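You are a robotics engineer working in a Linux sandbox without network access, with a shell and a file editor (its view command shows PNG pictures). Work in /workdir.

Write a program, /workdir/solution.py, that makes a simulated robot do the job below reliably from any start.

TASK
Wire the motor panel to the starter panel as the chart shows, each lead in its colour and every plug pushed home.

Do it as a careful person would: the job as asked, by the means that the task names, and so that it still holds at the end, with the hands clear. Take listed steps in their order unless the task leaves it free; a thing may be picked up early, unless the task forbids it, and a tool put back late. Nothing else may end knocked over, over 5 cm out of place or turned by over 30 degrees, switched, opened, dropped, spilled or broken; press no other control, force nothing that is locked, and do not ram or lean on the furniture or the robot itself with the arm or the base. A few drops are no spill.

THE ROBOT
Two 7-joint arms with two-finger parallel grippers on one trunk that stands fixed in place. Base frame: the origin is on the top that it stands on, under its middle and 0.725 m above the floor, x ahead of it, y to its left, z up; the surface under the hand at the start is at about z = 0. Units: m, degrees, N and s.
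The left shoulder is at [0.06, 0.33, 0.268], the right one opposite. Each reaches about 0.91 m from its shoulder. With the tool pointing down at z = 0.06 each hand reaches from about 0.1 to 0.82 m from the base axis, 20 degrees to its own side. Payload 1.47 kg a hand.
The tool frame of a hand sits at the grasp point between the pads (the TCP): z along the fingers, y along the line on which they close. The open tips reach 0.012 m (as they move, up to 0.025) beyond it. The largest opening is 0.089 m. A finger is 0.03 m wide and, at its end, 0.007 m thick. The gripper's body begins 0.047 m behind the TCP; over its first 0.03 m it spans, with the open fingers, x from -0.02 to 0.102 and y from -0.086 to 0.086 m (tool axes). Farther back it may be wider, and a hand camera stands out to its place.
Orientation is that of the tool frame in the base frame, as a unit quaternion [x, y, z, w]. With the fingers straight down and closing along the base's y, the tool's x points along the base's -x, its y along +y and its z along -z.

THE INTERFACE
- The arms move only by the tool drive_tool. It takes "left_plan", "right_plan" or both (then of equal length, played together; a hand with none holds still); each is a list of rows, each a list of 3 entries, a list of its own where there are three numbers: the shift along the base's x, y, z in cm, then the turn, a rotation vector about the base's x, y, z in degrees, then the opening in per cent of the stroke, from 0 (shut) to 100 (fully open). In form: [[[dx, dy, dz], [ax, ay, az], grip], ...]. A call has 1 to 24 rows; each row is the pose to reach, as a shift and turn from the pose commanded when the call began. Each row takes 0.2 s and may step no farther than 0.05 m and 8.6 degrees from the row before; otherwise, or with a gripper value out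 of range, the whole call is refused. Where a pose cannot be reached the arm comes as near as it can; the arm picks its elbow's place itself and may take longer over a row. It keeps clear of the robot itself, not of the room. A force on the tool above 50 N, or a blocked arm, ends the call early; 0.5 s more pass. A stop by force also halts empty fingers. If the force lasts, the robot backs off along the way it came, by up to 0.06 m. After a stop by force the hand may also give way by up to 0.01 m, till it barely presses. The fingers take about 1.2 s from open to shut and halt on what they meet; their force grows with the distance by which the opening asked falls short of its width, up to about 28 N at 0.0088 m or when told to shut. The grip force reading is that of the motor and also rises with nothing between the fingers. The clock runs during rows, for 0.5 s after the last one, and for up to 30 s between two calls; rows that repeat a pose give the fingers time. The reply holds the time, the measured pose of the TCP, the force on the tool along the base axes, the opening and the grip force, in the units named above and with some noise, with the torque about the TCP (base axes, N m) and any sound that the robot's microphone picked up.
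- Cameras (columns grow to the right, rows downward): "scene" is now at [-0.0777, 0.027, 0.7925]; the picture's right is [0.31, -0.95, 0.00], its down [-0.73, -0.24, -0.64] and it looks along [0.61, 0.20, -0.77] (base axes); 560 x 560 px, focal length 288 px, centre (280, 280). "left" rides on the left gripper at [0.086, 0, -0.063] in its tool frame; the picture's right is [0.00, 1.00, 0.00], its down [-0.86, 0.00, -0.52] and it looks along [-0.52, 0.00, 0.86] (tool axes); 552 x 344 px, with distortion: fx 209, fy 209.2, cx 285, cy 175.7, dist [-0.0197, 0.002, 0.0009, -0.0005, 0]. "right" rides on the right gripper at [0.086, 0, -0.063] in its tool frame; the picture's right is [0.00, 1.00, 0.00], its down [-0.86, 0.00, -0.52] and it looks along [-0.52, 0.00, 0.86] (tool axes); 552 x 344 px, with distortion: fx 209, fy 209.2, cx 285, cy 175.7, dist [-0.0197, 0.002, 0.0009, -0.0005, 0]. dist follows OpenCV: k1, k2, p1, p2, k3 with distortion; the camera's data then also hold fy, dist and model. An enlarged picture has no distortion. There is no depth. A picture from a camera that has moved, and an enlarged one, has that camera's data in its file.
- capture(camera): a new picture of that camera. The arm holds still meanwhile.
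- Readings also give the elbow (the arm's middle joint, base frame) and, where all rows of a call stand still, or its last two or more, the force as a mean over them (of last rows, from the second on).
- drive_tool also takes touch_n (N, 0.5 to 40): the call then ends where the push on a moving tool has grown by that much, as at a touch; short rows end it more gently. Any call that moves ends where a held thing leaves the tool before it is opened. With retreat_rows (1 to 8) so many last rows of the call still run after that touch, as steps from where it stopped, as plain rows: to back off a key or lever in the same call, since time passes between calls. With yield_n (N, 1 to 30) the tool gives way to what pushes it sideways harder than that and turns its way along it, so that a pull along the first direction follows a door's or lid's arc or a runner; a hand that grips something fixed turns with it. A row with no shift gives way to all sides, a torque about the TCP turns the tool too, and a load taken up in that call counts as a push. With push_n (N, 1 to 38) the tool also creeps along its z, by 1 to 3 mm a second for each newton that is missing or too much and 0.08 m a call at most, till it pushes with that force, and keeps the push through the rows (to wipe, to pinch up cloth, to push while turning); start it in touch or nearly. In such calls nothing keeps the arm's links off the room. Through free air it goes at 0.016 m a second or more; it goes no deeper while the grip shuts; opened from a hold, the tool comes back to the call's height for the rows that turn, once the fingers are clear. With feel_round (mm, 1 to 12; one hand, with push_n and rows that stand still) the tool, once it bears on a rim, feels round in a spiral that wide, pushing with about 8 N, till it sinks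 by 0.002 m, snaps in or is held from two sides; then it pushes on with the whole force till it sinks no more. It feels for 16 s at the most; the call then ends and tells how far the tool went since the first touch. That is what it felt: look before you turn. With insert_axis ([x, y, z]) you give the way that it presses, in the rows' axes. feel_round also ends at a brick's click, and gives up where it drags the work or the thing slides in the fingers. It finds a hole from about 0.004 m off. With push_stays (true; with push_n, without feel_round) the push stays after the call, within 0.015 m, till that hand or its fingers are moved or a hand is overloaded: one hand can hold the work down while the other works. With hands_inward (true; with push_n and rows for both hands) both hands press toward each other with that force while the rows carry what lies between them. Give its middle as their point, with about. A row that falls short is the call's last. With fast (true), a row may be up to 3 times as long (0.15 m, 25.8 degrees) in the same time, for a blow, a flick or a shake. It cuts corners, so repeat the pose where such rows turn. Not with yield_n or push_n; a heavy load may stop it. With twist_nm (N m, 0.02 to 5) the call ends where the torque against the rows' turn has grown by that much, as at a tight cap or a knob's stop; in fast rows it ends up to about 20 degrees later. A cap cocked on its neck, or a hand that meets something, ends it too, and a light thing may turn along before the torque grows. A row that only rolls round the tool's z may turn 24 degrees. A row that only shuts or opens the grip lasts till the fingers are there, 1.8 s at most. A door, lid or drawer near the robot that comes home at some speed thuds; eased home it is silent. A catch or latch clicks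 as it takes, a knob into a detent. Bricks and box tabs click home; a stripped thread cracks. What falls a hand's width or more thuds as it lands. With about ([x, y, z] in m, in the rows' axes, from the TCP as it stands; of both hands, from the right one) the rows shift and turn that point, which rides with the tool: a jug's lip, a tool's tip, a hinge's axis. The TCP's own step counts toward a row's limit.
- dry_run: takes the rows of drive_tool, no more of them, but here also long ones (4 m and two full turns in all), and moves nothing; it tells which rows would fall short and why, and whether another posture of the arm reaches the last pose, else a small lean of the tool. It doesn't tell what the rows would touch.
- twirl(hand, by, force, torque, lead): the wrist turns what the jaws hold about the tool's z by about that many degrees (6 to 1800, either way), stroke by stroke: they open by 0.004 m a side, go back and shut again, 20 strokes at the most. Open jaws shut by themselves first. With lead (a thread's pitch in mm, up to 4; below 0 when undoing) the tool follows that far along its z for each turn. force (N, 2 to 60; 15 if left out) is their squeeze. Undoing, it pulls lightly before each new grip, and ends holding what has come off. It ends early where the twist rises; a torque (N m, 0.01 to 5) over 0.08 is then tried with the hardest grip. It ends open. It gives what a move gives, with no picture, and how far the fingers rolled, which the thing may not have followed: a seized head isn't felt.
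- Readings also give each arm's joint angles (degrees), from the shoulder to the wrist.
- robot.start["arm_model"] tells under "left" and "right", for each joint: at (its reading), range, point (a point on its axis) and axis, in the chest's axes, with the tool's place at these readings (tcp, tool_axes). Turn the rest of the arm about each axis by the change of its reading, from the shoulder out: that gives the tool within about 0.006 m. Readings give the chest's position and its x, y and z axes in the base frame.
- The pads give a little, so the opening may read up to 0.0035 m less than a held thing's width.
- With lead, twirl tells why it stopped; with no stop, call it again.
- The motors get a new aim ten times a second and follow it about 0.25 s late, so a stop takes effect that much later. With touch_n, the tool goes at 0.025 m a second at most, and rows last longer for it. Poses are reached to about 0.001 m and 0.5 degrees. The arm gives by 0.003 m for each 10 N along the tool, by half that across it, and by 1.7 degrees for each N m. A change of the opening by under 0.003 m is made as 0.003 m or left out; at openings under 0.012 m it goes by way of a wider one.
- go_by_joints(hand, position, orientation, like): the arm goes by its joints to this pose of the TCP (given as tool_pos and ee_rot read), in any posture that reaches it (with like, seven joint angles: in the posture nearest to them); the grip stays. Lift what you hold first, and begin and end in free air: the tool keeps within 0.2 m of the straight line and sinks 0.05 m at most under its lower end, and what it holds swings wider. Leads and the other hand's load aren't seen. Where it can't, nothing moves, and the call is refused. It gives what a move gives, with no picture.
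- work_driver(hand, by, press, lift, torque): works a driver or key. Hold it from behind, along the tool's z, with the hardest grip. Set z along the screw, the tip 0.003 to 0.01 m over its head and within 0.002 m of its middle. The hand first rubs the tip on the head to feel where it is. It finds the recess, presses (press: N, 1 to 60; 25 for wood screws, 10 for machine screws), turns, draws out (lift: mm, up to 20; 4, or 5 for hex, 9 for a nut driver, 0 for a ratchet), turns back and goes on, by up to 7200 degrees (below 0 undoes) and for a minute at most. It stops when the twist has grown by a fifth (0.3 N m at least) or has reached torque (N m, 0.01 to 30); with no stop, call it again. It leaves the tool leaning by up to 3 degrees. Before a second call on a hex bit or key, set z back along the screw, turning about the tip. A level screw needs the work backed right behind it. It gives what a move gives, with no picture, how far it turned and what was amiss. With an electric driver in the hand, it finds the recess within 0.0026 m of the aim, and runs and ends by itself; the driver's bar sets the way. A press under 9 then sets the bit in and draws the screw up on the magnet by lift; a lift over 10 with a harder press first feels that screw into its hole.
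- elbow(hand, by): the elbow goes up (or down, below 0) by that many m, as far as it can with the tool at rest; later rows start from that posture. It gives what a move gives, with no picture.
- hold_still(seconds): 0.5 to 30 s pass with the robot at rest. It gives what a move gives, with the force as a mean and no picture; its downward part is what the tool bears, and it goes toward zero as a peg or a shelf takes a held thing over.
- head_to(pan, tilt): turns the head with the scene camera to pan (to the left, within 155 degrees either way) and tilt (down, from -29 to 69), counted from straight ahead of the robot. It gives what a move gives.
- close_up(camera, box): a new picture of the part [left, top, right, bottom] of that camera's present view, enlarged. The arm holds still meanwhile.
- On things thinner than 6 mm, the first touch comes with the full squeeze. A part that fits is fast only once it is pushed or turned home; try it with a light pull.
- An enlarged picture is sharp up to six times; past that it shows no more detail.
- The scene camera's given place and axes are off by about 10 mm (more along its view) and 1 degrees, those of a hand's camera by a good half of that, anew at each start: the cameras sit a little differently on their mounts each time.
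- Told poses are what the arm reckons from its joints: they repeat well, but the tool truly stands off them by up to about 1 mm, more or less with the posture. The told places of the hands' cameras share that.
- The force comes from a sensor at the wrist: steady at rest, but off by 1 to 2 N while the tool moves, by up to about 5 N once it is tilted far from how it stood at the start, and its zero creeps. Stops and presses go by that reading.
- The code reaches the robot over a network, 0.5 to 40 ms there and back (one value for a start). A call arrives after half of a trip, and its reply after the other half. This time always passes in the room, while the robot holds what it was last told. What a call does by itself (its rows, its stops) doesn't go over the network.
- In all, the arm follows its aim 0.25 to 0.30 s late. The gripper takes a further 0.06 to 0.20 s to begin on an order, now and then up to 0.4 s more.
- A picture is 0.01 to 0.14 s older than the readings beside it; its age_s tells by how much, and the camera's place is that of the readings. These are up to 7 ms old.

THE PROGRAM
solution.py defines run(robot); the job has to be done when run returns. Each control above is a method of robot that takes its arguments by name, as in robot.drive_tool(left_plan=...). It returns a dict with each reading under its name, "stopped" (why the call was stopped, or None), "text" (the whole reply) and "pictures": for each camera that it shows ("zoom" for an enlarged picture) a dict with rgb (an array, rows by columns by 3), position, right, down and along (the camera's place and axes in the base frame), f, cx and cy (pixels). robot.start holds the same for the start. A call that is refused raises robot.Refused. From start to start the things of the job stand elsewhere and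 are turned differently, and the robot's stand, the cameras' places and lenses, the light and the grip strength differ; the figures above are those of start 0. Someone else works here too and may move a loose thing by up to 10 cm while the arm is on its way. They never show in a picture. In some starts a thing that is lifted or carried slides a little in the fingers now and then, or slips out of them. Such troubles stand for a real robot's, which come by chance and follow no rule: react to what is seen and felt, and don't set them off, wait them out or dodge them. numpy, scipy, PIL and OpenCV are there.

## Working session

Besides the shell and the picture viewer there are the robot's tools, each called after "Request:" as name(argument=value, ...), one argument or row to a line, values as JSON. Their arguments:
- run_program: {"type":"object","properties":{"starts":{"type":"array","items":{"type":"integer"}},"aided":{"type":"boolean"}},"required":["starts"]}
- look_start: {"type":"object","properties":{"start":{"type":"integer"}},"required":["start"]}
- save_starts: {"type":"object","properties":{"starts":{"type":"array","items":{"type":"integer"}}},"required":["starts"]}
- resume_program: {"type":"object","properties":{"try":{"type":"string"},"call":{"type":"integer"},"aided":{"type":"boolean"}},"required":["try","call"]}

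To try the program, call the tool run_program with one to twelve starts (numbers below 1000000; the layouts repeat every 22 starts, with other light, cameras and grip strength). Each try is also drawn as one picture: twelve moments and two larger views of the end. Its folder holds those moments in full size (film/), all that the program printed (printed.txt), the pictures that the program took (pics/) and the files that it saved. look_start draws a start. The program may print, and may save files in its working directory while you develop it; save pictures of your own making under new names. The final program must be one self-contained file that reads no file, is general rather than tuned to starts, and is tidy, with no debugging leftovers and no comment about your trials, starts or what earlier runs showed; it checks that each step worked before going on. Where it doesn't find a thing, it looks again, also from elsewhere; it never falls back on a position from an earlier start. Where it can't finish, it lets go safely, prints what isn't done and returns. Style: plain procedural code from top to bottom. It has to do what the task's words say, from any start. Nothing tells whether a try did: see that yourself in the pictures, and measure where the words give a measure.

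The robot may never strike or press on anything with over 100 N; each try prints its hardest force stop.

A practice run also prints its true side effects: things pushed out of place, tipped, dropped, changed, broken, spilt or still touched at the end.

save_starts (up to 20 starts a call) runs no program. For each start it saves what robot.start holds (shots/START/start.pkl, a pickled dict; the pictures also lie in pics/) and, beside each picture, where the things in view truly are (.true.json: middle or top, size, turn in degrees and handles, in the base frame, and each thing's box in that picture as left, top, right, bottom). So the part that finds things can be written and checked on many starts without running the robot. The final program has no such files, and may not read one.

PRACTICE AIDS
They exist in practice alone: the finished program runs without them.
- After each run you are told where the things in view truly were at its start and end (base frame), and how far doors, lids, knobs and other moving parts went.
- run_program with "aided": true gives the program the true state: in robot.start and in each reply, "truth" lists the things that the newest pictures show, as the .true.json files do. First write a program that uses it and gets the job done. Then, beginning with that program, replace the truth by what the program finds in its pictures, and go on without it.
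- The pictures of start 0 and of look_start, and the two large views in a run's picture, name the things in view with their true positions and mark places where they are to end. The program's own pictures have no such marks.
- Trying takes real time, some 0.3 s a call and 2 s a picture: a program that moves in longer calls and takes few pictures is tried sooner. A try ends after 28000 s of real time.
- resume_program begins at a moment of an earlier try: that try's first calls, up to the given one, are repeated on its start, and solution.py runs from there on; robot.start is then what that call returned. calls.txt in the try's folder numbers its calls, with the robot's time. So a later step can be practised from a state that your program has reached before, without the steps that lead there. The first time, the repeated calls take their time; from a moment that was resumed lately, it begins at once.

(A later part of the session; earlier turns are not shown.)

```bash
cd /workdir && ls && ls tmp src && cat build.sh && cat src/p0_head.py src/p1_cam.py src/p2_sock.py
```

```text
build.sh
dev_run_survey.py
dev_trace.py
exp1.py
exp2.py
exp3.py
exp_begin.py
exp_cals.py
exp_common.py
exp_h1.py
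exp_h2.py
exp_ops.py
mkcal.py
pics
runs
shots
solution.py
src
src_v1
start0
steps.txt
tmp
src:
p0_head.py
p1_cam.py
p2_sock.py
p3_leads.py
p3z_chart.py
p4_move.py
p5_start.py
p6_plan.py
p7_work.py

tmp:
a.png
b.png
c.png
cal0.pkl
cal1.pkl
cal12.pkl
cal19.pkl
cal3.pkl
cal9.pkl
cam.py
kin.py
lib.py
log.txt
m_left0.png
m_left1.png
m_right0.png
m_right1.png
m_scene0.png
m_scene1.png
mock.py
mont.py
mosaic.py
p3_old.py
pn.py
stats.py
steps.py
t1.py
t10.py
t11.py
t12.py
t13.py
t14.py
t15.py
t2.py
t20.py
t21.py
t3.py
t4.py
t5.py
t6.py
t7.py
t8.py
t9.py
v.py
vt.py
#!/bin/bash
cd /workdir; cat src/p*.py dev_trace.py > solution.py; python -m pyflakes solution.py 2>/dev/null; python -c "import ast;ast.parse(open('/workdir/solution.py').read())"; wc -l solution.py
"""Wires the motor panel to the starter panel as the chart shows."""
from itertools import product

import cv2
import numpy as np
from scipy import ndimage
from scipy.optimize import least_squares, linear_sum_assignment
from scipy.spatial.transform import Rotation as Rot

UP = np.array([0.0, 0.0, 1.0])

# The leads' colours in print, as shares of the paper's red, green and blue.
INKS = {'brown': (0.57, 0.42, 0.35), 'black': (0.31, 0.31, 0.33), 'grey': (0.72, 0.75, 0.79), 'red': (0.92, 0.31, 0.31),
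        'yellow': (1.0, 0.92, 0.2), 'blue': (0.27, 0.48, 0.94), 'green': (0.27, 0.72, 0.36)}
COLOURS = list(INKS)

# The panels: height and spacing of the sockets, and the size of a panel's box.
SOCKET_Z, PITCH = 0.05, 0.034
PANEL_HALF, PANEL_DEPTH, PANEL_TOP = 0.127, 0.062, 0.112

# A plug, measured along its axis from its middle toward the pin.
PIN_TIP, BODY_FRONT, BODY_REAR, PLUG_REAR = 0.0285, 0.012, -0.0205, -0.0285
PLUG_WIDTH, PLUG_Z = 0.0124, 0.0062
EVERY_YAW = range(0, 360, 10)

# A cord is followed in steps; so many of them lead from a plug to its middle.
CORD_STEP, HALF_CORD = 0.0075, 25

# The left arm and its hand.
SHOULDER = np.array([0.06, 0.33, 0.268])
POSTURE = [5, 0, 0, 110, 35, 70, 80]
CAMERA_IN_TOOL = np.array([0.086, 0, -0.063])
FINGER_TIP = 0.0257
OPEN, AJAR, NARROW, SHUT = 100, 24, 17, 0

# The work: how far behind its middle a plug is gripped, the height of the hand that carries it, the room that the
# fingers need beside a wired cord, and how far out from the panels the strip of table lies that no wired cord covers.
GRIP_BACK, CARRY_Z, ROOM, STRIP = 0.011, 0.145, 0.04, 0.225

# The height of the hand at which a lead hangs free, held by a plug and by the middle of its cord.
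HANG_BY_PLUG, HANG_BY_CORD = 0.42, 0.245

# How far out from a panel the fingers shut to push on a plug's rear.
BEHIND_PLUG = 0.053


# ---------------------------------------------------------------- cameras

def unit(v):
    return np.asarray(v, float) / np.linalg.norm(v)


def camera(pic, mount):
    """A picture's camera, corrected by the mount's error (turn and shift in the camera's own axes)."""
    told = np.array([pic['right'], pic['down'], pic['along']], float)
    return {'axes': Rot.from_rotvec(mount[:3]).as_matrix() @ told,
            'at': np.array(pic['position'], float) + mount[3:] @ told,
            'K': np.array([[pic['f'], 0, pic['cx']], [0, pic.get('fy', pic['f']), pic['cy']], [0, 0, 1.0]]),
            'dist': np.array(pic.get('dist', np.zeros(5)), float),
            'rgb': pic['rgb']}


def project(cam, points):
    q = (np.asarray(points, float) - cam['at']) @ cam['axes'].T
    depth = np.maximum(q[..., 2], 1e-4)
    x, y = np.clip(q[..., 0] / depth, -3, 3), np.clip(q[..., 1] / depth, -3, 3)
    k1, k2, p1, p2, k3 = cam['dist']
    r2 = x * x + y * y
    radial = 1 + r2 * (k1 + r2 * (k2 + r2 * k3))
    u = x * radial + 2 * p1 * x * y + p2 * (r2 + 2 * x * x)
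    v = y * radial + 2 * p2 * x * y + p1 * (r2 + 2 * y * y)
    K = cam['K']
    return np.stack([K[0, 0] * u + K[0, 2], K[1, 1] * v + K[1, 2]], -1)


def on_plane(cam, pixels, point, normal):
    """Where the rays through these pixels meet a plane."""
    flat = cv2.undistortPoints(np.reshape(pixels, (-1, 1, 2)).astype(float), cam['K'], cam['dist']).reshape(-1, 2)
    rays = np.c_[flat, np.ones(len(flat))] @ cam['axes']
    hits = cam['at'] + rays * (np.dot(point - cam['at'], normal) / (rays @ normal))[:, None]
    return hits.reshape(np.shape(pixels)[:-1] + (3,))


def grid(corner, across, down, width, height):
    """Points of a plane, one for each pixel of a picture of that plane."""
    return corner + np.arange(width)[None, :, None] * across + np.arange(height)[:, None, None] * down


def sample(cam, points, image=None):
    """The picture (or an image of its size) at these points, and which of them are in view."""
    image = cam['rgb'] if image is None else image
    uv = project(cam, points).astype(np.float32)
    seen = (uv >= 0).all(-1) & (uv[..., 0] <= image.shape[1] - 1) & (uv[..., 1] <= image.shape[0] - 1)
    return cv2.remap(image.astype(np.float32), uv[..., 0], uv[..., 1], cv2.INTER_LINEAR,
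                     borderMode=cv2.BORDER_REPLICATE), seen


# ---------------------------------------------------------------- panels and chart

def find_socket_rows(cam):
    """Rows of seven evenly spaced round sockets, as points at the sockets' height."""
    red = cv2.GaussianBlur(cam['rgb'][..., 0], (0, 0), 0.8)
    plate = cv2.morphologyEx(red, cv2.MORPH_CLOSE, np.ones((19, 19), np.uint8))
    spots = []
    for level in (0.5, 0.6, 0.7):
        for outline in cv2.findContours((red < level * plate).astype(np.uint8), cv2.RETR_LIST, cv2.CHAIN_APPROX_NONE)[0]:
            area = cv2.contourArea(outline)
            if len(outline) < 12 or not 30 < area < 500:
                continue
            middle, (a, b), _ = cv2.fitEllipse(outline)
            if min(a, b) > 0.45 * max(a, b) and abs(area / (np.pi * a * b / 4) - 1) < 0.06:
                spot = on_plane(cam, np.array(middle), SOCKET_Z * UP, UP)
                if all(np.linalg.norm(spot - other) > 0.01 for other in spots):
                    spots.append(spot)
    spots, rows = np.reshape(spots, (-1, 3)), []
    for first in spots:
        for last in spots:
            if abs(np.linalg.norm(last - first) - 6 * PITCH) < 0.025 and np.cross(last - first, cam['at'] - first)[2] > 0:
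                row = np.linspace(first, last, 7)
                miss = np.linalg.norm(row[:, None] - spots, axis=2).min(1)
                if (miss < 0.004).sum() >= 6:
                    rows.append((np.minimum(miss, 0.01).sum(), row))
    kept = []
    for _, row in sorted(rows, key=lambda item: item[0]):
        if all(np.linalg.norm(row[3] - other[3]) > 6 * PITCH for other in kept):
            kept.append(row)
    return sorted(kept, key=lambda row: row[3, 0])


def panel_axes(panel):
    """Unit vectors along a panel's row of sockets and out of its face; a panel is (x, y, z, yaw, pitch)."""
    along = np.array([np.cos(panel[3]), np.sin(panel[3]), 0])
    return along, np.cross(UP, along)


def panel_sockets(panel):
    return panel[:3] + np.arange(-3, 4)[:, None] * panel[4] * panel_axes(panel)[0]


def socket_pixel(cam, guess, along, out):
    """The pixel of a socket's middle, from a circle fitted to its rim; None unless the whole rim shows."""
    step, half = 0.00025, 80
    patch, seen = sample(cam, grid(guess - half * step * (along + UP), step * along, step * UP, 2 * half + 1, 2 * half + 1))
    red = cv2.GaussianBlur(patch[..., 0], (0, 0), 1.5)
    disc = cv2.circle(np.zeros((81, 81), np.float32), (40, 40), 38, 1.0, -1)
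    match = cv2.matchTemplate(-red, disc, cv2.TM_CCOEFF_NORMED)
    middle = np.array(cv2.minMaxLoc(match)[3], float) + 40
    turn = np.linspace(0, 2 * np.pi, 48, endpoint=False)
    spokes, radii = np.c_[np.cos(turn), np.sin(turn)], np.arange(26, 53.0)
    for _ in range(2):
        at = (middle + spokes[:, None] * radii[None, :, None]).astype(np.float32)
        lines = cv2.remap(red, at[..., 0], at[..., 1], cv2.INTER_LINEAR, borderMode=cv2.BORDER_REPLICATE)
        inner, outer = np.median(lines[:, :3]), np.median(lines[:, -5:])
        if outer < 1.4 * inner + 5:
            return None
        rim = radii[0] + np.clip((outer - lines - 0.2 * (outer - inner)) / (0.6 * (outer - inner)), 0, 1).sum(1)
        model = np.c_[spokes, np.ones(48), np.cos(2 * turn), np.sin(2 * turn)]
        fit = np.linalg.lstsq(model, rim, rcond=None)[0]
        middle = middle + fit[:2]
    inside = cv2.circle(np.zeros(seen.shape, np.uint8), tuple(int(v) for v in middle), 48, 1, -1) > 0
    if np.std(rim - model @ fit) > 1.5 or abs(fit[2] - 39) > 6 or not seen[inside].all():
        return None
    return project(cam, guess + (middle[0] - half) * step * along + (middle[1] - half) * step * UP)


def calibrate(pics, panels, mount):
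    """Fits the hand camera's mount and both panels to the sockets seen from several sides."""
    for _ in range(3):
        sights = []
        for pic in pics:
            cam, found = camera(pic, mount), {}
            for n, panel in enumerate(panels):
                along, out = panel_axes(panel)
                for k, guess in enumerate(panel_sockets(panel)):
                    if np.linalg.norm(guess - cam['at']) < 0.42 and unit(cam['at'] - guess) @ out > 0.5:
                        pixel = socket_pixel(cam, guess, along, out)
                        if pixel is not None:
                            found[7 * n + k] = pixel
            if len(found) >= 3:
                sights.append((pic, list(found), np.array(list(found.values()))))

        def misses(x):
            sockets = np.vstack([panel_sockets(x[6:11]), panel_sockets(x[11:16])])
            slack = x[16:].reshape(-1, 6)
            parts = [(project(camera(pic, x[:6] + own), sockets[which]) - pixels).ravel() / 0.15
                     for (pic, which, pixels), own in zip(sights, slack)]
            return np.concatenate(parts + [x[:3] / 0.012, x[3:6] / 0.006, slack[:, :3].ravel() / 0.0008,
                                           slack[:, 3:].ravel() / 0.0003, (x[[8, 13]] - SOCKET_Z) / 0.002])

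        fit = least_squares(misses, np.r_[mount, panels[0], panels[1], np.zeros(6 * len(sights))],
                            loss='soft_l1', f_scale=2, x_scale=0.001)
        mount, panels = fit.x[:6], [fit.x[6:11], fit.x[11:16]]
    count = sum(len(which) for _, which, _ in sights)
    return mount, panels, count, 0.15 * np.median(np.abs(fit.fun[:2 * count])) if count else np.inf
```

```bash
cd /workdir && cat src/p3_leads.py src/p3z_chart.py
```

```text
# ---------------------------------------------------------------- leads on the table

def ramp(value, low, high):
    return np.clip((value - low) / (high - low), 0, 1)


def panel_corners(panel, margin=0.0):
    along, out = panel_axes(panel)
    foot = panel[:3] * [1, 1, 0]
    return np.array([foot + a * (PANEL_HALF + margin) * along + b * out + c * UP for a in (-1, 1)
                     for b in (margin, -PANEL_DEPTH - margin) for c in (0, PANEL_TOP + margin)])


def colour_shares(ratio):
    """For colours given as ratios to a neutral ground's: how much each belongs to each of the leads' colours."""
    red, green, blue = np.moveaxis(ratio, -1, 0)
    hue = np.degrees(np.arctan2(np.sqrt(3) * (green - blue), 2 * red - green - blue))
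    spread, light = np.ptp(ratio, axis=-1), np.log(ratio.mean(-1))
    fullness = spread / ratio.max(-1)
    vivid = ramp(spread, 0.25, 0.5)
    return {'red': vivid * ((hue > -25) & (hue <= 8)),
            'brown': ramp(spread, 0.13, 0.26) * ((hue > 8) & (hue <= 34)),
            'yellow': vivid * ((hue > 34) & (hue <= 80)),
            'green': ramp(spread, 0.2, 0.4) * ((hue > 80) & (hue <= 170)),
            'blue': vivid * ramp(fullness, 0.15, 0.25) * ((hue > -170) & (hue <= -100)),
            'grey': (1 - ramp(fullness, 0.18, 0.26)) * ramp(light + np.clip(blue - red, -0.1, 0.1), 0.17, 0.32),
            'black': (1 - ramp(spread, 0.13, 0.22)) * ramp(2 * np.clip(np.log(blue / red), 0, 0.1) - light, 0.2, 0.5)}


def table_view(cam, panels, middle, half_x, half_y, step):
    """The level plane round a point seen from straight above, with a map of each lead colour; columns run along +x, rows along -y."""
    corner = np.add(middle, [-half_x, half_y, 0])
    points = grid(corner, np.array([step, 0, 0]), np.array([0, -step, 0]), int(2 * half_x / step), int(2 * half_y / step))
    rgb, seen = sample(cam, points)
    hidden = np.zeros(cam['rgb'].shape[:2], np.uint8)
    for panel in panels:
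        cv2.fillConvexPoly(hidden, cv2.convexHull(project(cam, panel_corners(panel, 0.003)).astype(np.int32)), 1)
    seen &= (sample(cam, points, hidden)[0] == 0) & (np.linalg.norm((points - SHOULDER)[..., :2], axis=2) > 0.085)
    logs = np.log(cv2.GaussianBlur(rgb, (0, 0), 0.0005 / step) + 6)
    if seen.sum() < 500:
        seen[:] = False
        tint = np.zeros_like(logs)
    else:
        cast = logs - logs.mean(2, keepdims=True)
        bare = seen & (np.linalg.norm(cast - np.median(cast[seen], 0), axis=2) < 0.14)
        bare = cv2.erode(bare.astype(np.uint8), np.ones((3, 3), np.uint8)) > 0
        nearest = ndimage.distance_transform_edt(~bare, return_distances=False, return_indices=True)
        shrink = step / 0.002
        small = cv2.resize(rgb[tuple(nearest)], None, fx=shrink, fy=shrink, interpolation=cv2.INTER_AREA)
        ground = cv2.GaussianBlur(cv2.medianBlur(small.astype(np.uint8), 31).astype(np.float32), (0, 0), 1.5)
        tint = logs - np.log(cv2.resize(ground, rgb.shape[1::-1], interpolation=cv2.INTER_LINEAR) + 6)
    maps = {name: (share * seen).astype(np.float32) for name, share in colour_shares(np.exp(tint)).items()}
    solid = sum(maps.values()) - maps['black'] * ramp(tint.mean(2), -0.9, -0.6)
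    return {'corner': corner, 'step': step, 'from': cam['at'], 'rgb': rgb, 'light': tint.mean(2) * seen, 'seen': seen, 'maps': maps,
            'solid': np.minimum(solid, 1)}


def plug_axes(yaw):
    """Unit vectors toward a plug's pin and across it; at yaw 0 the pin points along -y."""
    return np.array([[np.sin(yaw), -np.cos(yaw), 0.0], [np.cos(yaw), np.sin(yaw), 0.0]])


def view_at(view, image, points):
    """An image of a table view, read at these points; zero outside it."""
    pixels = ((np.asarray(points)[..., :2] - view['corner'][:2]) * [1, -1] / view['step']).astype(np.float32)
    return cv2.remap(image.astype(np.float32, copy=False), pixels.reshape(-1, 1, 2), None, cv2.INTER_LINEAR).reshape(pixels.shape[:-1])


def plug_parts():
    """The corners of a plug's cord, neck, body, pin and top face: along its axis, across it and upward."""
    turn = np.radians(np.arange(0, 360, 30))
    ring = np.c_[np.cos(turn), np.sin(turn)]
    square = np.array([(a * u, b * v) for u, v in ((1, 0.68), (0.68, 1)) for a in (-1, 1) for b in (-1, 1)]) * PLUG_WIDTH / 2
    return [np.array([(along, *point) for along, section in sections for point in section]) for sections in (
        ((PLUG_REAR - 0.018, 0.0022 * ring), (PLUG_REAR, 0.0022 * ring)),
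        ((PLUG_REAR, 0.0043 * ring), (BODY_REAR, 0.0043 * ring)),
        ((BODY_REAR, 0.75 * square), (BODY_REAR + 0.002, square), (BODY_FRONT, square)),
        ((BODY_FRONT, 0.002 * ring), (PIN_TIP, 0.0018 * ring)),
        ((BODY_REAR + 0.002, square[5::2]), (BODY_FRONT, square[5::2])))]


def plug_picture(view, at, yaw, parts, shades):
    """How a plug would look in a table view if it lay there, with its parts in these shades."""
    half, eye = int(0.052 / view['step']), view['from'] - at
    axes = np.array([*plug_axes(yaw), UP])
    canvas = np.zeros((4 * half + 2, 4 * half + 2), np.float32)
    for n in (0, 1, 2, 3, 4) if eye @ axes[0] > 0 else (3, 2, 1, 0, 4):
        corners = parts[n] @ axes
        flat = eye[:2] + (corners - eye)[:, :2] * eye[2] / (eye[2] - corners[:, 2:])
        pixels = 2 * (half + 0.25 + flat * [1, -1] / view['step'])
        cv2.fillConvexPoly(canvas, cv2.convexHull(np.int32(16 * pixels)), shades[n], shift=4)
    return cv2.resize(canvas, None, fx=0.5, fy=0.5, interpolation=cv2.INTER_AREA)


def detail(image, step):
    """An image without its grain and without its broad shading."""
    return cv2.GaussianBlur(image, (0, 0), 0.0007 / step) - cv2.GaussianBlur(image, (0, 0), 0.007 / step)


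def has_cord(view, plug):
    """How clearly a cord runs on behind a plug."""
    rear = plug['at'] + PLUG_REAR * plug_axes(plug['yaw'])[0]
    rays = [rear - np.outer([0.018, 0.024, 0.03], plug_axes(plug['yaw'] + turn)[0]) for turn in np.linspace(-0.5, 0.5, 17)]
    return view_at(view, view['maps'][plug['colour']], np.array(rays)).mean(1).max()


def find_plugs(view, colour, yaws=EVERY_YAW):
    """The plugs of one colour in a table view, best first; a score near 1 is a full match."""
    maps, step, parts = view['maps'], view['step'], plug_parts()
    if colour == 'black':
        others = np.minimum(sum(maps[name] for name in COLOURS if name not in ('black', 'grey')), 1)
        image, shades = np.clip(-view['light'], -0.5, 1) * (1 - others), (0.8, 0.6, 0.9, -0.5, 0.3)
    elif colour == 'grey':
        image, shades = maps[colour], (1, 1, 0.6, 0.8, 1)
    else:
        image, shades = maps[colour] - 0.5 * maps['grey'], (1, 1, 1, -0.4, 1)
    reach = int(0.018 / step)
    border = int(0.052 / step) + reach
    image = np.pad(detail(image.astype(np.float32), step), border)
    thick, plugs = cv2.GaussianBlur(maps[colour], (0, 0), 0.004 / step), []
    for _ in range(6):
        _, most, _, (column, row) = cv2.minMaxLoc(thick)
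        if most < 0.45:
            break
        cv2.circle(thick, (column, row), int(0.014 / step), 0, -1)
        patch = image[row:row + 2 * border + 1, column:column + 2 * border + 1]
        spot = view['corner'] + np.array([column, -row, 0]) * step

        def match(yaw):
            picture = plug_picture(view, spot, np.radians(yaw), parts, shades)
            pattern = detail(picture, step)
            _, fit, _, place = cv2.minMaxLoc(cv2.matchTemplate(patch, pattern, cv2.TM_CCORR) / np.linalg.norm(pattern))
            return fit, yaw, place, pattern, picture

        coarse, sightings = max(map(match, yaws), key=lambda fit: fit[0])[1], []
        for way in (coarse, coarse + 180) if yaws is EVERY_YAW else (coarse,):
            _, yaw, (left, top), pattern, picture = max(map(match, way + np.arange(-6, 7, 1.5)), key=lambda fit: fit[0])
            near = cv2.GaussianBlur(np.abs(picture), (0, 0), 0.002 / step) > 0.01
            seen = patch[top:top + len(pattern), left:left + len(pattern)][near]
            sightings.append({'colour': colour, 'at': spot + np.array([left - reach, reach - top, 0]) * step,
                              'yaw': (np.radians(yaw) + np.pi) % (2 * np.pi) - np.pi,
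                              'score': seen @ unit(pattern[near]) / (np.linalg.norm(seen) + 1e-6)})
        plugs.append(max(sightings, key=lambda plug: plug['score'] + 0.2 * has_cord(view, plug)))
    return distinct(plugs)


def distinct(plugs):
    """The plugs, best first, without second sightings of the same one."""
    kept = []
    for plug in sorted(plugs, key=lambda plug: -plug['score']):
        if not any((np.abs(plug_axes(other['yaw']) @ (plug['at'] - other['at'])) < [0.04, 0.011]).all() for other in kept):
            kept.append(plug)
    return kept


def views_at(views, images, points):
    """Images of several table views, each point read in the nearest view that shows it."""
    nearness = [view_at(view, view['seen'], points) / np.linalg.norm(points - view['from'], axis=-1) for view in views]
    return np.choose(np.argmax(nearness, 0), [view_at(view, image, points) for view, image in zip(views, images)])


def follow_cord(views, plug):
    """Points along a plug's cord to a little beyond its middle, the cord's heading at each, and how clearly it shows there."""
    ridges = [np.minimum(detail(view['maps'][plug['colour']], view['step']), 0.6) / 0.6 for view in views]
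    turns = np.radians([-24, -15, -8, -3, 0, 3, 8, 15, 24])
    paths = np.array([[plug['at'] + PLUG_REAR * plug_axes(plug['yaw'])[0]]])
    headings, merit = np.array([[plug['yaw'] + np.pi / 2]]), np.zeros(1)
    for _ in range(HALF_CORD + 7):
        heading = (headings[:, -1:] + turns).ravel()
        parent = np.arange(len(heading)) // len(turns)
        step = CORD_STEP * np.c_[np.cos(heading), np.sin(heading), 0 * heading]
        ahead = paths[parent, -1] + step
        merit = (merit[:, None] - 2 * turns ** 2).ravel() + views_at(views, ridges, np.array([ahead, ahead - step / 2])).mean(0)
        order = np.argsort(-merit)
        cells = np.round(np.c_[ahead[:, :2] / 0.0015, heading / 0.1])[order]
        kept = order[np.sort(np.unique(cells, axis=0, return_index=True)[1])[:200]]
        paths = np.concatenate([paths[parent[kept]], ahead[kept, None]], 1)
        headings, merit = np.c_[headings[parent[kept]], heading[kept]], merit[kept]
    return {'cord': paths[0], 'headings': headings[0], 'shows': np.clip(views_at(views, ridges, paths[0]), 0, 1)}


def lies_under(views, plug, other):
    """Whether the cord of another lead's plug runs over this plug's cord."""
    own, top = (ndimage.zoom(each['cord'][:HALF_CORD + 2], (4, 1), order=1) for each in (plug, other))
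    crossing = own[np.linalg.norm(own[:, None] - top, axis=2).min(1) < 0.002]
    if len(crossing) == 0:
        return False
    below, above = (views_at(views, [view['maps'][each['colour']] for view in views], crossing) for each in (plug, other))
    return bool(np.any(above - below > 0.4))


# ---------------------------------------------------------------- the chart

def find_bars(cam):
    """The chart's seven colour bars from top to bottom, each as the pixels of its left and right end; or None."""
    smooth = cv2.GaussianBlur(cam['rgb'], (0, 0), 0.6)
    ink = (smooth / (cv2.morphologyEx(smooth, cv2.MORPH_CLOSE, np.ones((41, 1), np.uint8)) + 1.0)).min(2)
    up = unit(cam['axes'][:2] @ UP)
    right = np.array([-up[1], up[0]])
    for level in (0.82, 0.86, 0.78, 0.9, 0.74):
        bars = []
        for outline in cv2.findContours((ink < level).astype(np.uint8), cv2.RETR_LIST, cv2.CHAIN_APPROX_NONE)[0]:
            hull = cv2.convexHull(outline)
            thick, long = sorted(cv2.minAreaRect(hull)[1])
            if long > 60 and 5 < long / max(thick, 1) < 20 and cv2.contourArea(outline) > 0.7 * thick * long:
                points = outline[:, 0].astype(float)
                line = cv2.fitLine(points.astype(np.float32), cv2.DIST_L2, 0, 0.01, 0.01).ravel()
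                way = line[:2] * np.sign(line[:2] @ right)
                offsets = points - line[2:]
                reach = offsets[np.abs(offsets @ [-way[1], way[0]]) < 1.5] @ way
                bars.append(line[2:] + np.outer([reach.min(), reach.max()], way))
        bars = np.reshape(sorted(bars, key=lambda bar: -bar.mean(0) @ up), (-1, 2, 2))
        for bar in bars:
            length = np.linalg.norm(bar[1] - bar[0])
            stack = bars[(np.abs((bars - bar) @ right) < 0.2 * length).all(1) & (np.abs((bars - bar) @ up) < 0.7 * length).all(1)]
            if len(stack) == 7 and np.diff(stack.mean(1) @ up).std() < 0.025 * length:
                return stack
    return None


def glyph(patch):
    """The print in a patch, cut to its bounds and brought to a standard size, for comparing by dot product."""
    dark = np.clip(1 - patch.max(2) / np.percentile(patch.max(2), 80), 0, 1)
    count, labels, stats, _ = cv2.connectedComponentsWithStats((dark > 0.5 * dark.max()).astype(np.uint8))
    tall = [k for k in range(1, count) if 0.3 < stats[k, cv2.CC_STAT_HEIGHT] / len(dark) < 0.97]
    left, top, width, height = cv2.boundingRect(np.isin(labels, tall).astype(np.uint8))
    if not tall:
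        return np.zeros(40 * 24)
    shape = cv2.GaussianBlur(cv2.resize(dark[top:top + height, left:left + width], (40, 24), interpolation=cv2.INTER_AREA), (0, 0), 1.2)
    return unit(shape.ravel() - shape.mean())


def socket_labels(cam, panel):
    """The labels printed above a panel's sockets."""
    along, step = panel_axes(panel)[0], 0.0004
    return [glyph(sample(cam, grid(socket + 0.0165 * along + 0.0375 * UP, -step * along, -step * UP, 83, 66))[0])
            for socket in panel_sockets(panel)]


def read_chart(cam, labels):
    """For each colour the numbers of its two sockets (0 to 6 on one panel, 7 to 13 on the other); None if unclear."""
    bars = find_bars(cam)
    if bars is None:
        return None
    flat = np.array([[(200, 30 + 60 * row), (600, 30 + 60 * row)] for row in range(7)], float)
    sheet = cv2.warpPerspective(cam['rgb'].astype(np.float32), cv2.findHomography(bars.reshape(-1, 2), flat.reshape(-1, 2))[0],
                                (800, 420), borderMode=cv2.BORDER_REPLICATE)
    inks, printed = [], []
    for row in sheet.reshape(7, 60, 800, 3):
        inks.append(np.median(row[22:38, 210:260], (0, 1)) / (np.median(row[:, 184:194], (0, 1)) + 1))
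        printed += [glyph(row[:, 60:192]), glyph(row[:, 608:740])]
    likeness = np.array(printed) @ np.transpose(labels)
    cells, sockets = linear_sum_assignment(-likeness)
    pairs = np.sort(sockets.reshape(7, 2))
    unlike = np.linalg.norm(np.array(inks)[:, None] - list(INKS.values()), axis=2)
    rows, colours = linear_sum_assignment(unlike)
    if unlike[rows, colours].max() > 0.4 or likeness[cells, sockets].min() < 0.6 or (pairs // 7 != [0, 1]).any():
        return None
    return {COLOURS[colour]: tuple(pair.tolist()) for colour, pair in zip(colours, pairs)}
```

```bash
cd /workdir && cat src/p4_move.py src/p5_start.py src/p6_plan.py
```

```text
# ---------------------------------------------------------------- moving the left hand

def attitude(angles):
    """The tool pointing down with its camera toward +y, leant toward -y (pitch) and +x (roll), then turned (yaw)."""
    yaw, pitch, roll = angles
    return Rot.from_euler('xyz', [-pitch, -roll, yaw], degrees=True) * Rot.from_matrix([[0, 1, 0], [1, 0, 0], [0, 0, -1]])


def tool_at(job):
    return np.array(job['now']['left_tool_pos'])


def drive(job, rows, **options):
    """Plays rows on the left arm and notes what was heard; tells whether they ran to their end."""
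    job['now'] = job['robot'].drive_tool(left_plan=rows, **options)
    job['heard'] += ''.join(line for line in job['now']['text'].split('\n') if line.startswith('heard'))
    trace(job)
    return not job['now']['stopped']


def stay(job, count=1, **options):
    """Plays rows that stand still: time for the fingers, or for a push."""
    return drive(job, [[[0, 0, 0], [0, 0, 0], job['opening']]] * count, **options)


def set_opening(job, opening):
    job['opening'] = opening
    stay(job)


def rows_to(job, points, angles, shares):
    """Rows for these shares of the way to the last point; points before it bend the way toward them."""
    back, rows = Rot.from_quat(job['now']['left_ee_rot']).inv(), []
    for share in shares:
        shifts = np.vstack([tool_at(job), points]) - tool_at(job)
        while len(shifts) > 1:
            shifts = shifts[:-1] + share * np.diff(shifts, axis=0)
        turn = attitude(job['angles'] + share * np.subtract(angles, job['angles'])) * back
        rows.append([(100 * shifts[0]).tolist(), turn.as_rotvec(degrees=True).tolist(), job['opening']])
    return rows


def read_angles(job, yaw_near):
    """The tool's yaw, pitch and roll, with the yaw counted within half a turn of the given one."""
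    turn = Rot.from_quat(job['now']['left_ee_rot']) * attitude((0, 0, 0)).inv()
    pitch, roll, yaw = turn.as_euler('xyz', degrees=True) * [-1, -1, 1]
    return np.array([yaw_near + (yaw - yaw_near + 180) % 360 - 180, pitch, roll])


def move(job, position, angles=None, opening=None, **options):
    """Moves the tool in a straight line; tells whether it arrived."""
    angles = job['angles'] if angles is None else np.array(angles, float)
    job['opening'] = job['opening'] if opening is None else opening
    share = 0
    while share < 1:
        job['angles'] = read_angles(job, job['angles'][0])
        count = int(max(np.linalg.norm(position - tool_at(job)) / 0.04, np.abs(angles - job['angles']).sum() / 7.5)) + 1
        shares = np.arange(1, min(count, 22) + 1) / count
        share, aim = shares[-1], job['angles'] + shares[-1] * (angles - job['angles'])
        arrived = drive(job, rows_to(job, position, angles, shares), **options)
        job['angles'] = read_angles(job, (aim[0] + job['angles'][0]) / 2)
        if not arrived or np.abs(job['angles'] - aim).max() > 4:
            return False
    job['angles'] = angles
    return np.linalg.norm(tool_at(job) - position) < 0.005


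def glide(job, points, angles):
    """Moves the tool along a curve so gently that a hanging lead does not swing; tells whether it arrived."""
    job['angles'] = read_angles(job, job['angles'][0])
    rows = rows_to(job, points, angles, (1 - np.cos(np.linspace(0, np.pi, 25)[1:])) / 2)
    steps = np.linalg.norm(np.diff([row[:2] for row in rows], axis=0), axis=2).max(0)
    if steps[0] > 4.9 or steps[1] > 8.4:
        return move(job, points[-1], angles)
    arrived = drive(job, rows)
    job['angles'] = read_angles(job, (angles[0] + job['angles'][0]) / 2)
    return arrived and np.linalg.norm(tool_at(job) - points[-1]) < 0.02


def go_by_joints(job, position, angles):
    """Takes the empty hand to a pose with the arm in its usual posture."""
    try:
        job['now'] = job['robot'].go_by_joints(hand='left', position=list(position), orientation=attitude(angles).as_quat().tolist(),
                                               like=POSTURE)
        job['angles'] = np.array(angles, float)
    except job['robot'].Refused as refusal:
        log('! refused', refusal)


def look(job, box=None):
    """A picture of the left hand's camera, whole or a part of it enlarged."""
    if box is None:
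        return job['robot'].capture(camera='left')['pictures']['left']
    return job['robot'].close_up(camera='left', box=list(box))['pictures']['zoom']


def aim_camera(job, target, angles, distance, below):
    """Moves the camera to where it sees a point from that far, so many degrees below the picture's middle."""
    slant = np.radians(31 + below)
    seen_at = CAMERA_IN_TOOL + distance * np.array([-np.sin(slant), 0, np.cos(slant)])
    return move(job, target - attitude(angles).apply(seen_at), angles)


def in_reach(position, turn):
    """Whether the wrist is neither too near the shoulder nor too far from it, with the tool in this pose."""
    axis = turn.apply(UP)
    arm = position - 0.247 * axis - SHOULDER
    return 0.156 < np.linalg.norm(arm - 0.076 * unit(arm - (arm @ axis) * axis)) < 0.64


def least_lean(position, yaw=0, pitch=0):
    """The angles that reach a point with the tool leaning least toward +x."""
    choices = [(yaw, pitch + lean * np.sin(np.radians(yaw)), lean * np.cos(np.radians(yaw))) for lean in range(0, 60, 5)]
    return next((angles for angles in choices if in_reach(position + [0.01, 0, 0.01], attitude(angles))), choices[-1])


# ---------------------------------------------------------------- getting ready

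def park_right_hand(robot):
    shift = np.array([0.48, -0.14, 0.48]) - robot.start['right_tool_pos']
    count = min(int(np.linalg.norm(shift) / 0.04) + 1, 24)
    robot.drive_tool(right_plan=[[(100 * shift * k / count).tolist(), [0, 0, 0], OPEN] for k in range(1, count + 1)])


def find_panels(job):
    """Looks for the two rows of sockets; tells whether they were found."""
    go_by_joints(job, [0.5, 0.21, 0.25], (0, 35, 0))
    for x, y, pitch, distance in ((0.5, 0.07, 35, 0.32), (0.5, 0.07, 45, 0.29), (0.44, 0.1, 35, 0.36), (0.56, 0.04, 35, 0.36)):
        aim_camera(job, np.array([x, y, SOCKET_Z]), (0, pitch, 0), distance, -15)
        rows = find_socket_rows(camera(look(job), job['mount']))
        if len(rows) == 2:
            job['panels'] = [np.r_[row[3], np.arctan2(*(row[6] - row[0])[1::-1]), np.linalg.norm(row[6] - row[0]) / 6] for row in rows]
            return True
    return False


def measure_panels(job):
    """Measures the sockets' places from several sides and takes the pictures of their labels."""
    pics, fronts = [], {}
    for extra in (0, 0.03):
        for n, yaw, pitch, below in ((0, 0, 50, -20), (0, -28, 30, -10), (0, 0, 5, 8), (1, 0, 5, 8), (1, 28, 30, -10), (1, 0, 50, -20)):
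            aim_camera(job, job['panels'][n][:3], (yaw, pitch, 0), 0.22 + extra, below)
            pics.append(look(job))
            if pitch == 50:
                fronts[n] = look(job, (145, 20, 425, 196))
        job['mount'], job['panels'], count, error = calibrate(pics, job['panels'], job['mount'])
        log(job['mount'].tolist(), [p.tolist() for p in job['panels']], count, error)
        if count >= 35 and error < 0.25:
            job['sockets'] = np.vstack([panel_sockets(panel) for panel in job['panels']])
            job['labels'] = [label for n in (0, 1) for label in socket_labels(camera(fronts[n], job['mount']), job['panels'][n])]
            return True
    return False


def read_wiring(job):
    """Reads the chart behind the panels, and works out the line that each cord will take once it is wired."""
    for shift, pitch, box in (((0, 0, 0), 59, (135, 45, 445, 240)), ((0.05, 0.04, 0), 62, (105, 25, 465, 250)),
                              ((-0.05, 0.06, 0.03), 55, (85, 10, 485, 260)), ((0, 0.1, 0), 65, (45, 0, 525, 300))):
        move(job, job['panels'][1][:3] + [-0.01, 0.075, 0.27] + shift, (0, pitch, 0))
        job['wiring'] = read_chart(camera(look(job, box), job['mount']), job['labels'])
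        if job['wiring']:
            job['arcs'] = {colour: cord_arc(*job['sockets'][list(pair)]) for colour, pair in job['wiring'].items()}
            return True
    return False


def cord_arc(first, second):
    """The outline, seen from above and in mm, of a lead that hangs between two sockets."""
    half, turn = (second - first) / 2, np.linspace(0, np.pi, 20)[:, None]
    bulge = (0.042 + np.sin(turn) * (0.245 - 1.03 * np.linalg.norm(half))) * unit(np.cross(UP, half))
    return np.float32(1000 * np.vstack([second, first + half + np.cos(turn) * half + bulge, first])[:, :2])


# ---------------------------------------------------------------- what lies where

def empty_sockets(job, colour):
    return [n for n in job['wiring'][colour] if n not in job['seated']]


def open_leads(job):
    return [colour for colour in COLOURS if empty_sockets(job, colour)]


def look_down(job, place, pitch, box):
    """The hand's camera, taken to this place and looking down."""
    angles = least_lean(place - attitude((0, pitch, 10)).apply(CAMERA_IN_TOOL), 0, pitch)
    position = place - attitude(angles).apply(CAMERA_IN_TOOL)
    if not move(job, position, angles, OPEN):
        log('! posture')
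        move(job, np.r_[tool_at(job)[:2], max(tool_at(job)[2], 0.3)])
        go_by_joints(job, position, angles)
    return camera(look(job, box), job['mount'])


def view_table(job, x, out, z):
    """A view of the table from above x, so far out from the panels and so high."""
    y = job['sockets'][:, 1].mean() + out
    cam = look_down(job, np.array([x, y, z]), -16, (105, 0, 465, 224))
    middle = [x + z * cam['axes'][2, 0] / 2, y - 0.01, PLUG_Z]
    return table_view(cam, job['panels'], middle, 0.6 * z, 0.53 * z, 0.0026 * z)


def in_socket(job, view, plug):
    """Whether a plug in a table view is one that sits in a socket, and is only seen against the table."""
    eye = view['from']
    behind = [eye + (job['sockets'][n] + [0, 0.02, 0] - eye) * eye[2] / (eye[2] - SOCKET_Z) for n in job['wiring'][plug['colour']]]
    return any(np.linalg.norm(plug['at'] - spot) < 0.028 for spot in behind)


def survey(job, colours, places, at_least):
    """Looks at the table from these places till the loose plugs of these leads are found; returns the views and the plugs."""
    views, found = [], {colour: [] for colour in colours}
    for place in places:
        views.append(view_table(job, *place))
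        for colour in colours:
            seen = [plug for plug in find_plugs(views[-1], colour) if plug['score'] > 0.5 and not in_socket(job, views[-1], plug)]
            found[colour] = distinct(found[colour] + seen)[:len(empty_sockets(job, colour))]
        if len(views) >= at_least and all(plugs and plugs[0]['score'] > 0.7 for plugs in found.values()):
            break
    plugs = [dict(plug, **follow_cord(views, plug)) for plugs in found.values() for plug in plugs]
    return views, [plug for plug in plugs if plug['shows'][:HALF_CORD].mean() > 0.35 or plug['score'] > 0.8]


def plugs_proud(job):
    """Looks at the sockets from straight above: how far the right plug stands short of home in each, None if it does not show."""
    proud = {}
    for first, panel in zip((0, 7), job['panels']):
        out = panel_axes(panel)[1]
        cam = look_down(job, panel[:3] + 0.004 * out + 0.25 * UP, -10, (160, 10, 410, 166))
        view = table_view(cam, job['panels'], panel[:3] + 0.02 * out, 0.135, 0.05, 0.0006)
        for colour, pair in job['wiring'].items():
            socket = pair[first // 7]
            offsets = [np.array(panel_axes(panel)) @ (plug['at'] - job['sockets'][socket] - (BODY_FRONT + 0.002) * out)
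                       for plug in find_plugs(view, colour, [np.degrees(panel[3])]) if plug['score'] > 0.4]
            proud[socket] = next((offset[1] for offset in offsets if abs(offset[0]) < 0.005 and -0.006 < offset[1] < 0.016), None)
    log('! proud', [None if proud[n] is None else round(1000 * proud[n], 1) for n in range(14)])
    return proud


# ---------------------------------------------------------------- what to do next

def grip_point(plug):
    return plug['at'] - GRIP_BACK * plug_axes(plug['yaw'])[0]


def outline(plugs):
    """Points along these plugs and their halves of the cords."""
    lines = [[plug['at'] + np.outer(np.linspace(PLUG_REAR, PIN_TIP, 9), plug_axes(plug['yaw'])[0]), plug['cord'][:HALF_CORD + 1]]
             for plug in plugs]
    return np.vstack([[[9, 9, 0]], *(part for line in lines for part in line)])


def in_footprint(points, middle, yaw, length, width):
    """Whether any of these points lies in a box round a point of the table."""
    return bool((np.abs((points - middle) @ plug_axes(yaw).T) < [length / 2, width / 2]).all(1).any())


def room(job, point):
    """How far a point lies outside the arcs of the wired leads."""
    arcs = [arc for colour, arc in job['arcs'].items() if not empty_sockets(job, colour)]
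    return min((-cv2.pointPolygonTest(arc, (1000 * point[:2]).tolist(), True) / 1000 for arc in arcs), default=1)


def clutter(views, plug):
    """How much lies where the fingers come down beside a plug."""
    sides = np.outer([-1, 1], np.linspace(0.0105, 0.02, 6)).ravel()
    points = grip_point(plug) + np.array(list(product(np.linspace(-0.016, 0.016, 17), sides))) @ plug_axes(plug['yaw'])
    return views_at(views, [view['solid'] for view in views], points).mean()


def hits_panel(panel, points):
    along, out = ((points - panel[:3]) @ np.transpose(panel_axes(panel))).T
    return np.any((np.abs(along) < PANEL_HALF + 0.004) & (out < 0.004) & (out > -PANEL_DEPTH - 0.004) & (points[:, 2] < PANEL_TOP + 0.004))


def grip_pose(job, point, yaw, pitches=(0,)):
    """The hand's place and angles with its fingertips on a point of the table; None if the arm or the panels do not allow it."""
    hand = [*product(np.linspace(-0.03, 0.04, 5), np.linspace(-0.066, 0.066, 7), (-0.047, -0.085)),
            *product((0.07, 0.102), (-0.025, 0.025), (-0.047,)), *product((-0.02, 0.02), (-0.03, 0.03), (0,))]
    for pitch in pitches:
        angles = ((np.degrees(yaw) + 265) % 360 - 265, pitch, 0)
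        turn = attitude(angles)
        position = point * [1, 1, 0] - turn.apply([-0.011 * np.sign(pitch), 0, FINGER_TIP])
        body = position + turn.apply(hand)
        if (all(in_reach(position - back * turn.apply(UP), turn) for back in (0, 0.12)) and body[:, 2].min() > 0.006
                and not any(hits_panel(panel, body) for panel in job['panels'])):
            return position, angles
    return None


def common_trouble(job, point):
    """What counts against a grip at a point: wired cords close by, and grips that failed there."""
    return 12 * ramp(ROOM - room(job, point), 0, 0.02) + 3 * sum(np.linalg.norm(point - miss) < 0.012 for miss in job['misses'])


def plug_trouble(job, views, plugs, plug):
    """How hard a plug is to take: 0 if it lies free."""
    point = grip_point(plug)
    if grip_pose(job, point, plug['yaw']) is None:
        return 50
    crowded = any(in_footprint(outline([other])[1:8], point, plug['yaw'], 0.04, 0.049) for other in plugs if other is not plug)
    return common_trouble(job, point) + 10 * clutter(views, plug) + 10 * crowded + 15 * max(0.72 - plug['score'], 0)


def pinches(job, plugs, plug):
    """Places near the middle of a plug's cord where it could be pinched, each with how hard that is."""
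    others = outline([other for other in plugs if other['colour'] != plug['colour']])
    for n in range(HALF_CORD - 6, HALF_CORD + 1):
        point, heading = plug['cord'][n], plug['headings'][n:n + 2].mean()
        yaw = heading + np.pi * (plug['headings'][HALF_CORD] < plug['headings'][0]) + np.pi / 2
        pose = grip_pose(job, point, yaw, sorted(range(-50, 51, 5), key=abs))
        if pose and plug['shows'][n - 1:n + 2].mean() > 0.4:
            crowded = 8 * in_footprint(others, point, yaw, 0.036, 0.022) + 2 * in_footprint(others, point, yaw, 0.04, 0.038)
            yield (common_trouble(job, point) + crowded + 0.25 * (HALF_CORD - n) + abs(pose[1][1]) / 20,
                   {'point': point, 'pose': pose, 'outward': unit(point - plug['at'])})


def landing_place(job, plugs, colour, spans, best):
    """The cost and the place in the free strip for a lead's hanging end, one of these spans short of its starter socket."""
    others, choices = outline([other for other in plugs if other['colour'] != colour]), []
    for span in spans:
        spot = job['sockets'][job['wiring'][colour][1]] * [1, 1, 0] + [-span, STRIP, PLUG_Z]
        if job['sockets'][0, 0] + 0.06 < spot[0] < job['sockets'][13, 0] - 0.17:
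            crowded = ramp(0.065 - np.linalg.norm(others - spot - [GRIP_BACK, 0, 0], axis=1).min(), 0, 0.05)
            tried = sum(np.linalg.norm(spot - miss) < 0.015 for miss in job['misses'])
            choices.append((4 * crowded + 10 * abs(span - best) + tried, spot))
    return min(choices, key=lambda choice: choice[0])


def ways_forward(job, views, plugs, colour):
    """The steps that would advance a lead, each with its cost."""
    own, empty = [plug for plug in plugs if plug['colour'] == colour], empty_sockets(job, colour)
    starter = job['wiring'][colour][1]
    cost, landing = landing_place(job, plugs, colour, np.arange(0.13, 0.245, 0.01), 0.21)
    if len(empty) == 1:
        seated, = set(job['wiring'][colour]) - set(empty)
        again = (6 + 2 * job['unplugged'].count(colour), {'unplug': seated, 'socket': starter, 'landing': landing})
        return [(plug_trouble(job, views, plugs, plug), {'plug': plug, 'socket': empty[0]}) for plug in own] + [again]
    under = any(lies_under(views, plug, other) for plug in own for other in plugs if other['colour'] != colour)
    spot_cost, spot = landing_place(job, plugs, colour, np.arange(-0.05, 0.45, 0.01), 0.21)
    ways = []
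    for plug in own:
        base = 3.5 * under + 3 * abs(plug['at'][0] - job['sockets'][4, 0])
        twisted = plug['headings'][HALF_CORD] < plug['headings'][0]
        ways.append((base + plug_trouble(job, views, plugs, plug) + cost + 0.8 * twisted,
                     {'plug': plug, 'socket': starter, 'landing': landing}))
        buried = min(room(job, each['at']) for each in own) < 0.02
        ways += [(base + 3 + max(cost, spot_cost) + trouble, dict(pinch, colour=colour, landing=spot, buried=buried))
                 for trouble, pinch in pinches(job, plugs, plug)]
    return ways


def next_step(job):
    """Looks at the table and chooses what to do, finishing a begun lead first; None if nothing can be done."""
    near, far = job['sockets'][[0, 13], 0]
    begun = [colour for colour in open_leads(job) if len(empty_sockets(job, colour)) == 1 and job['unplugged'].count(colour) < 4][:1]
    wide = sorted([(near + 0.01, 0.166, 0.47), (far - 0.07, 0.166, 0.47)], key=lambda place: abs(place[0] - tool_at(job)[0]))
    close = [((near + far) / 2, 0.17, 0.33), (far + 0.01, 0.13, 0.32), (near - 0.06, 0.08, 0.33)]
    searches = [(open_leads(job), wide + close, 2, 10), (open_leads(job), close + wide, 5, 20)]
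    if begun:
        searches.insert(0, (begun, [(job['sockets'][job['wiring'][begun[0]][1], 0] - 0.18, 0.17, 0.36)], 1, 1.5))
    for colours, places, at_least, limit in searches:
        views, plugs = survey(job, colours, places, at_least)
        ways = [way for colour in begun or colours for way in ways_forward(job, views, plugs, colour)]
        log('survey', len(views), *('\n      %s %s yaw %.0f s%.2f/%.2f t%.1f' % (p['colour'], p['at'][:2].round(3), np.degrees(p['yaw']), p['score'], p['shows'][:HALF_CORD].mean(), plug_trouble(job, views, plugs, p)) for p in plugs))
        log('   plan', [(round(c, 1), s.get('colour', s.get('plug', {'colour': 'un'})['colour'].upper())) for c, s in sorted(ways, key=lambda w: w[0])][:14])
        cost, step = min(ways, key=lambda way: way[0], default=(np.inf, None))
        if cost < limit:
            return step
    return None
```

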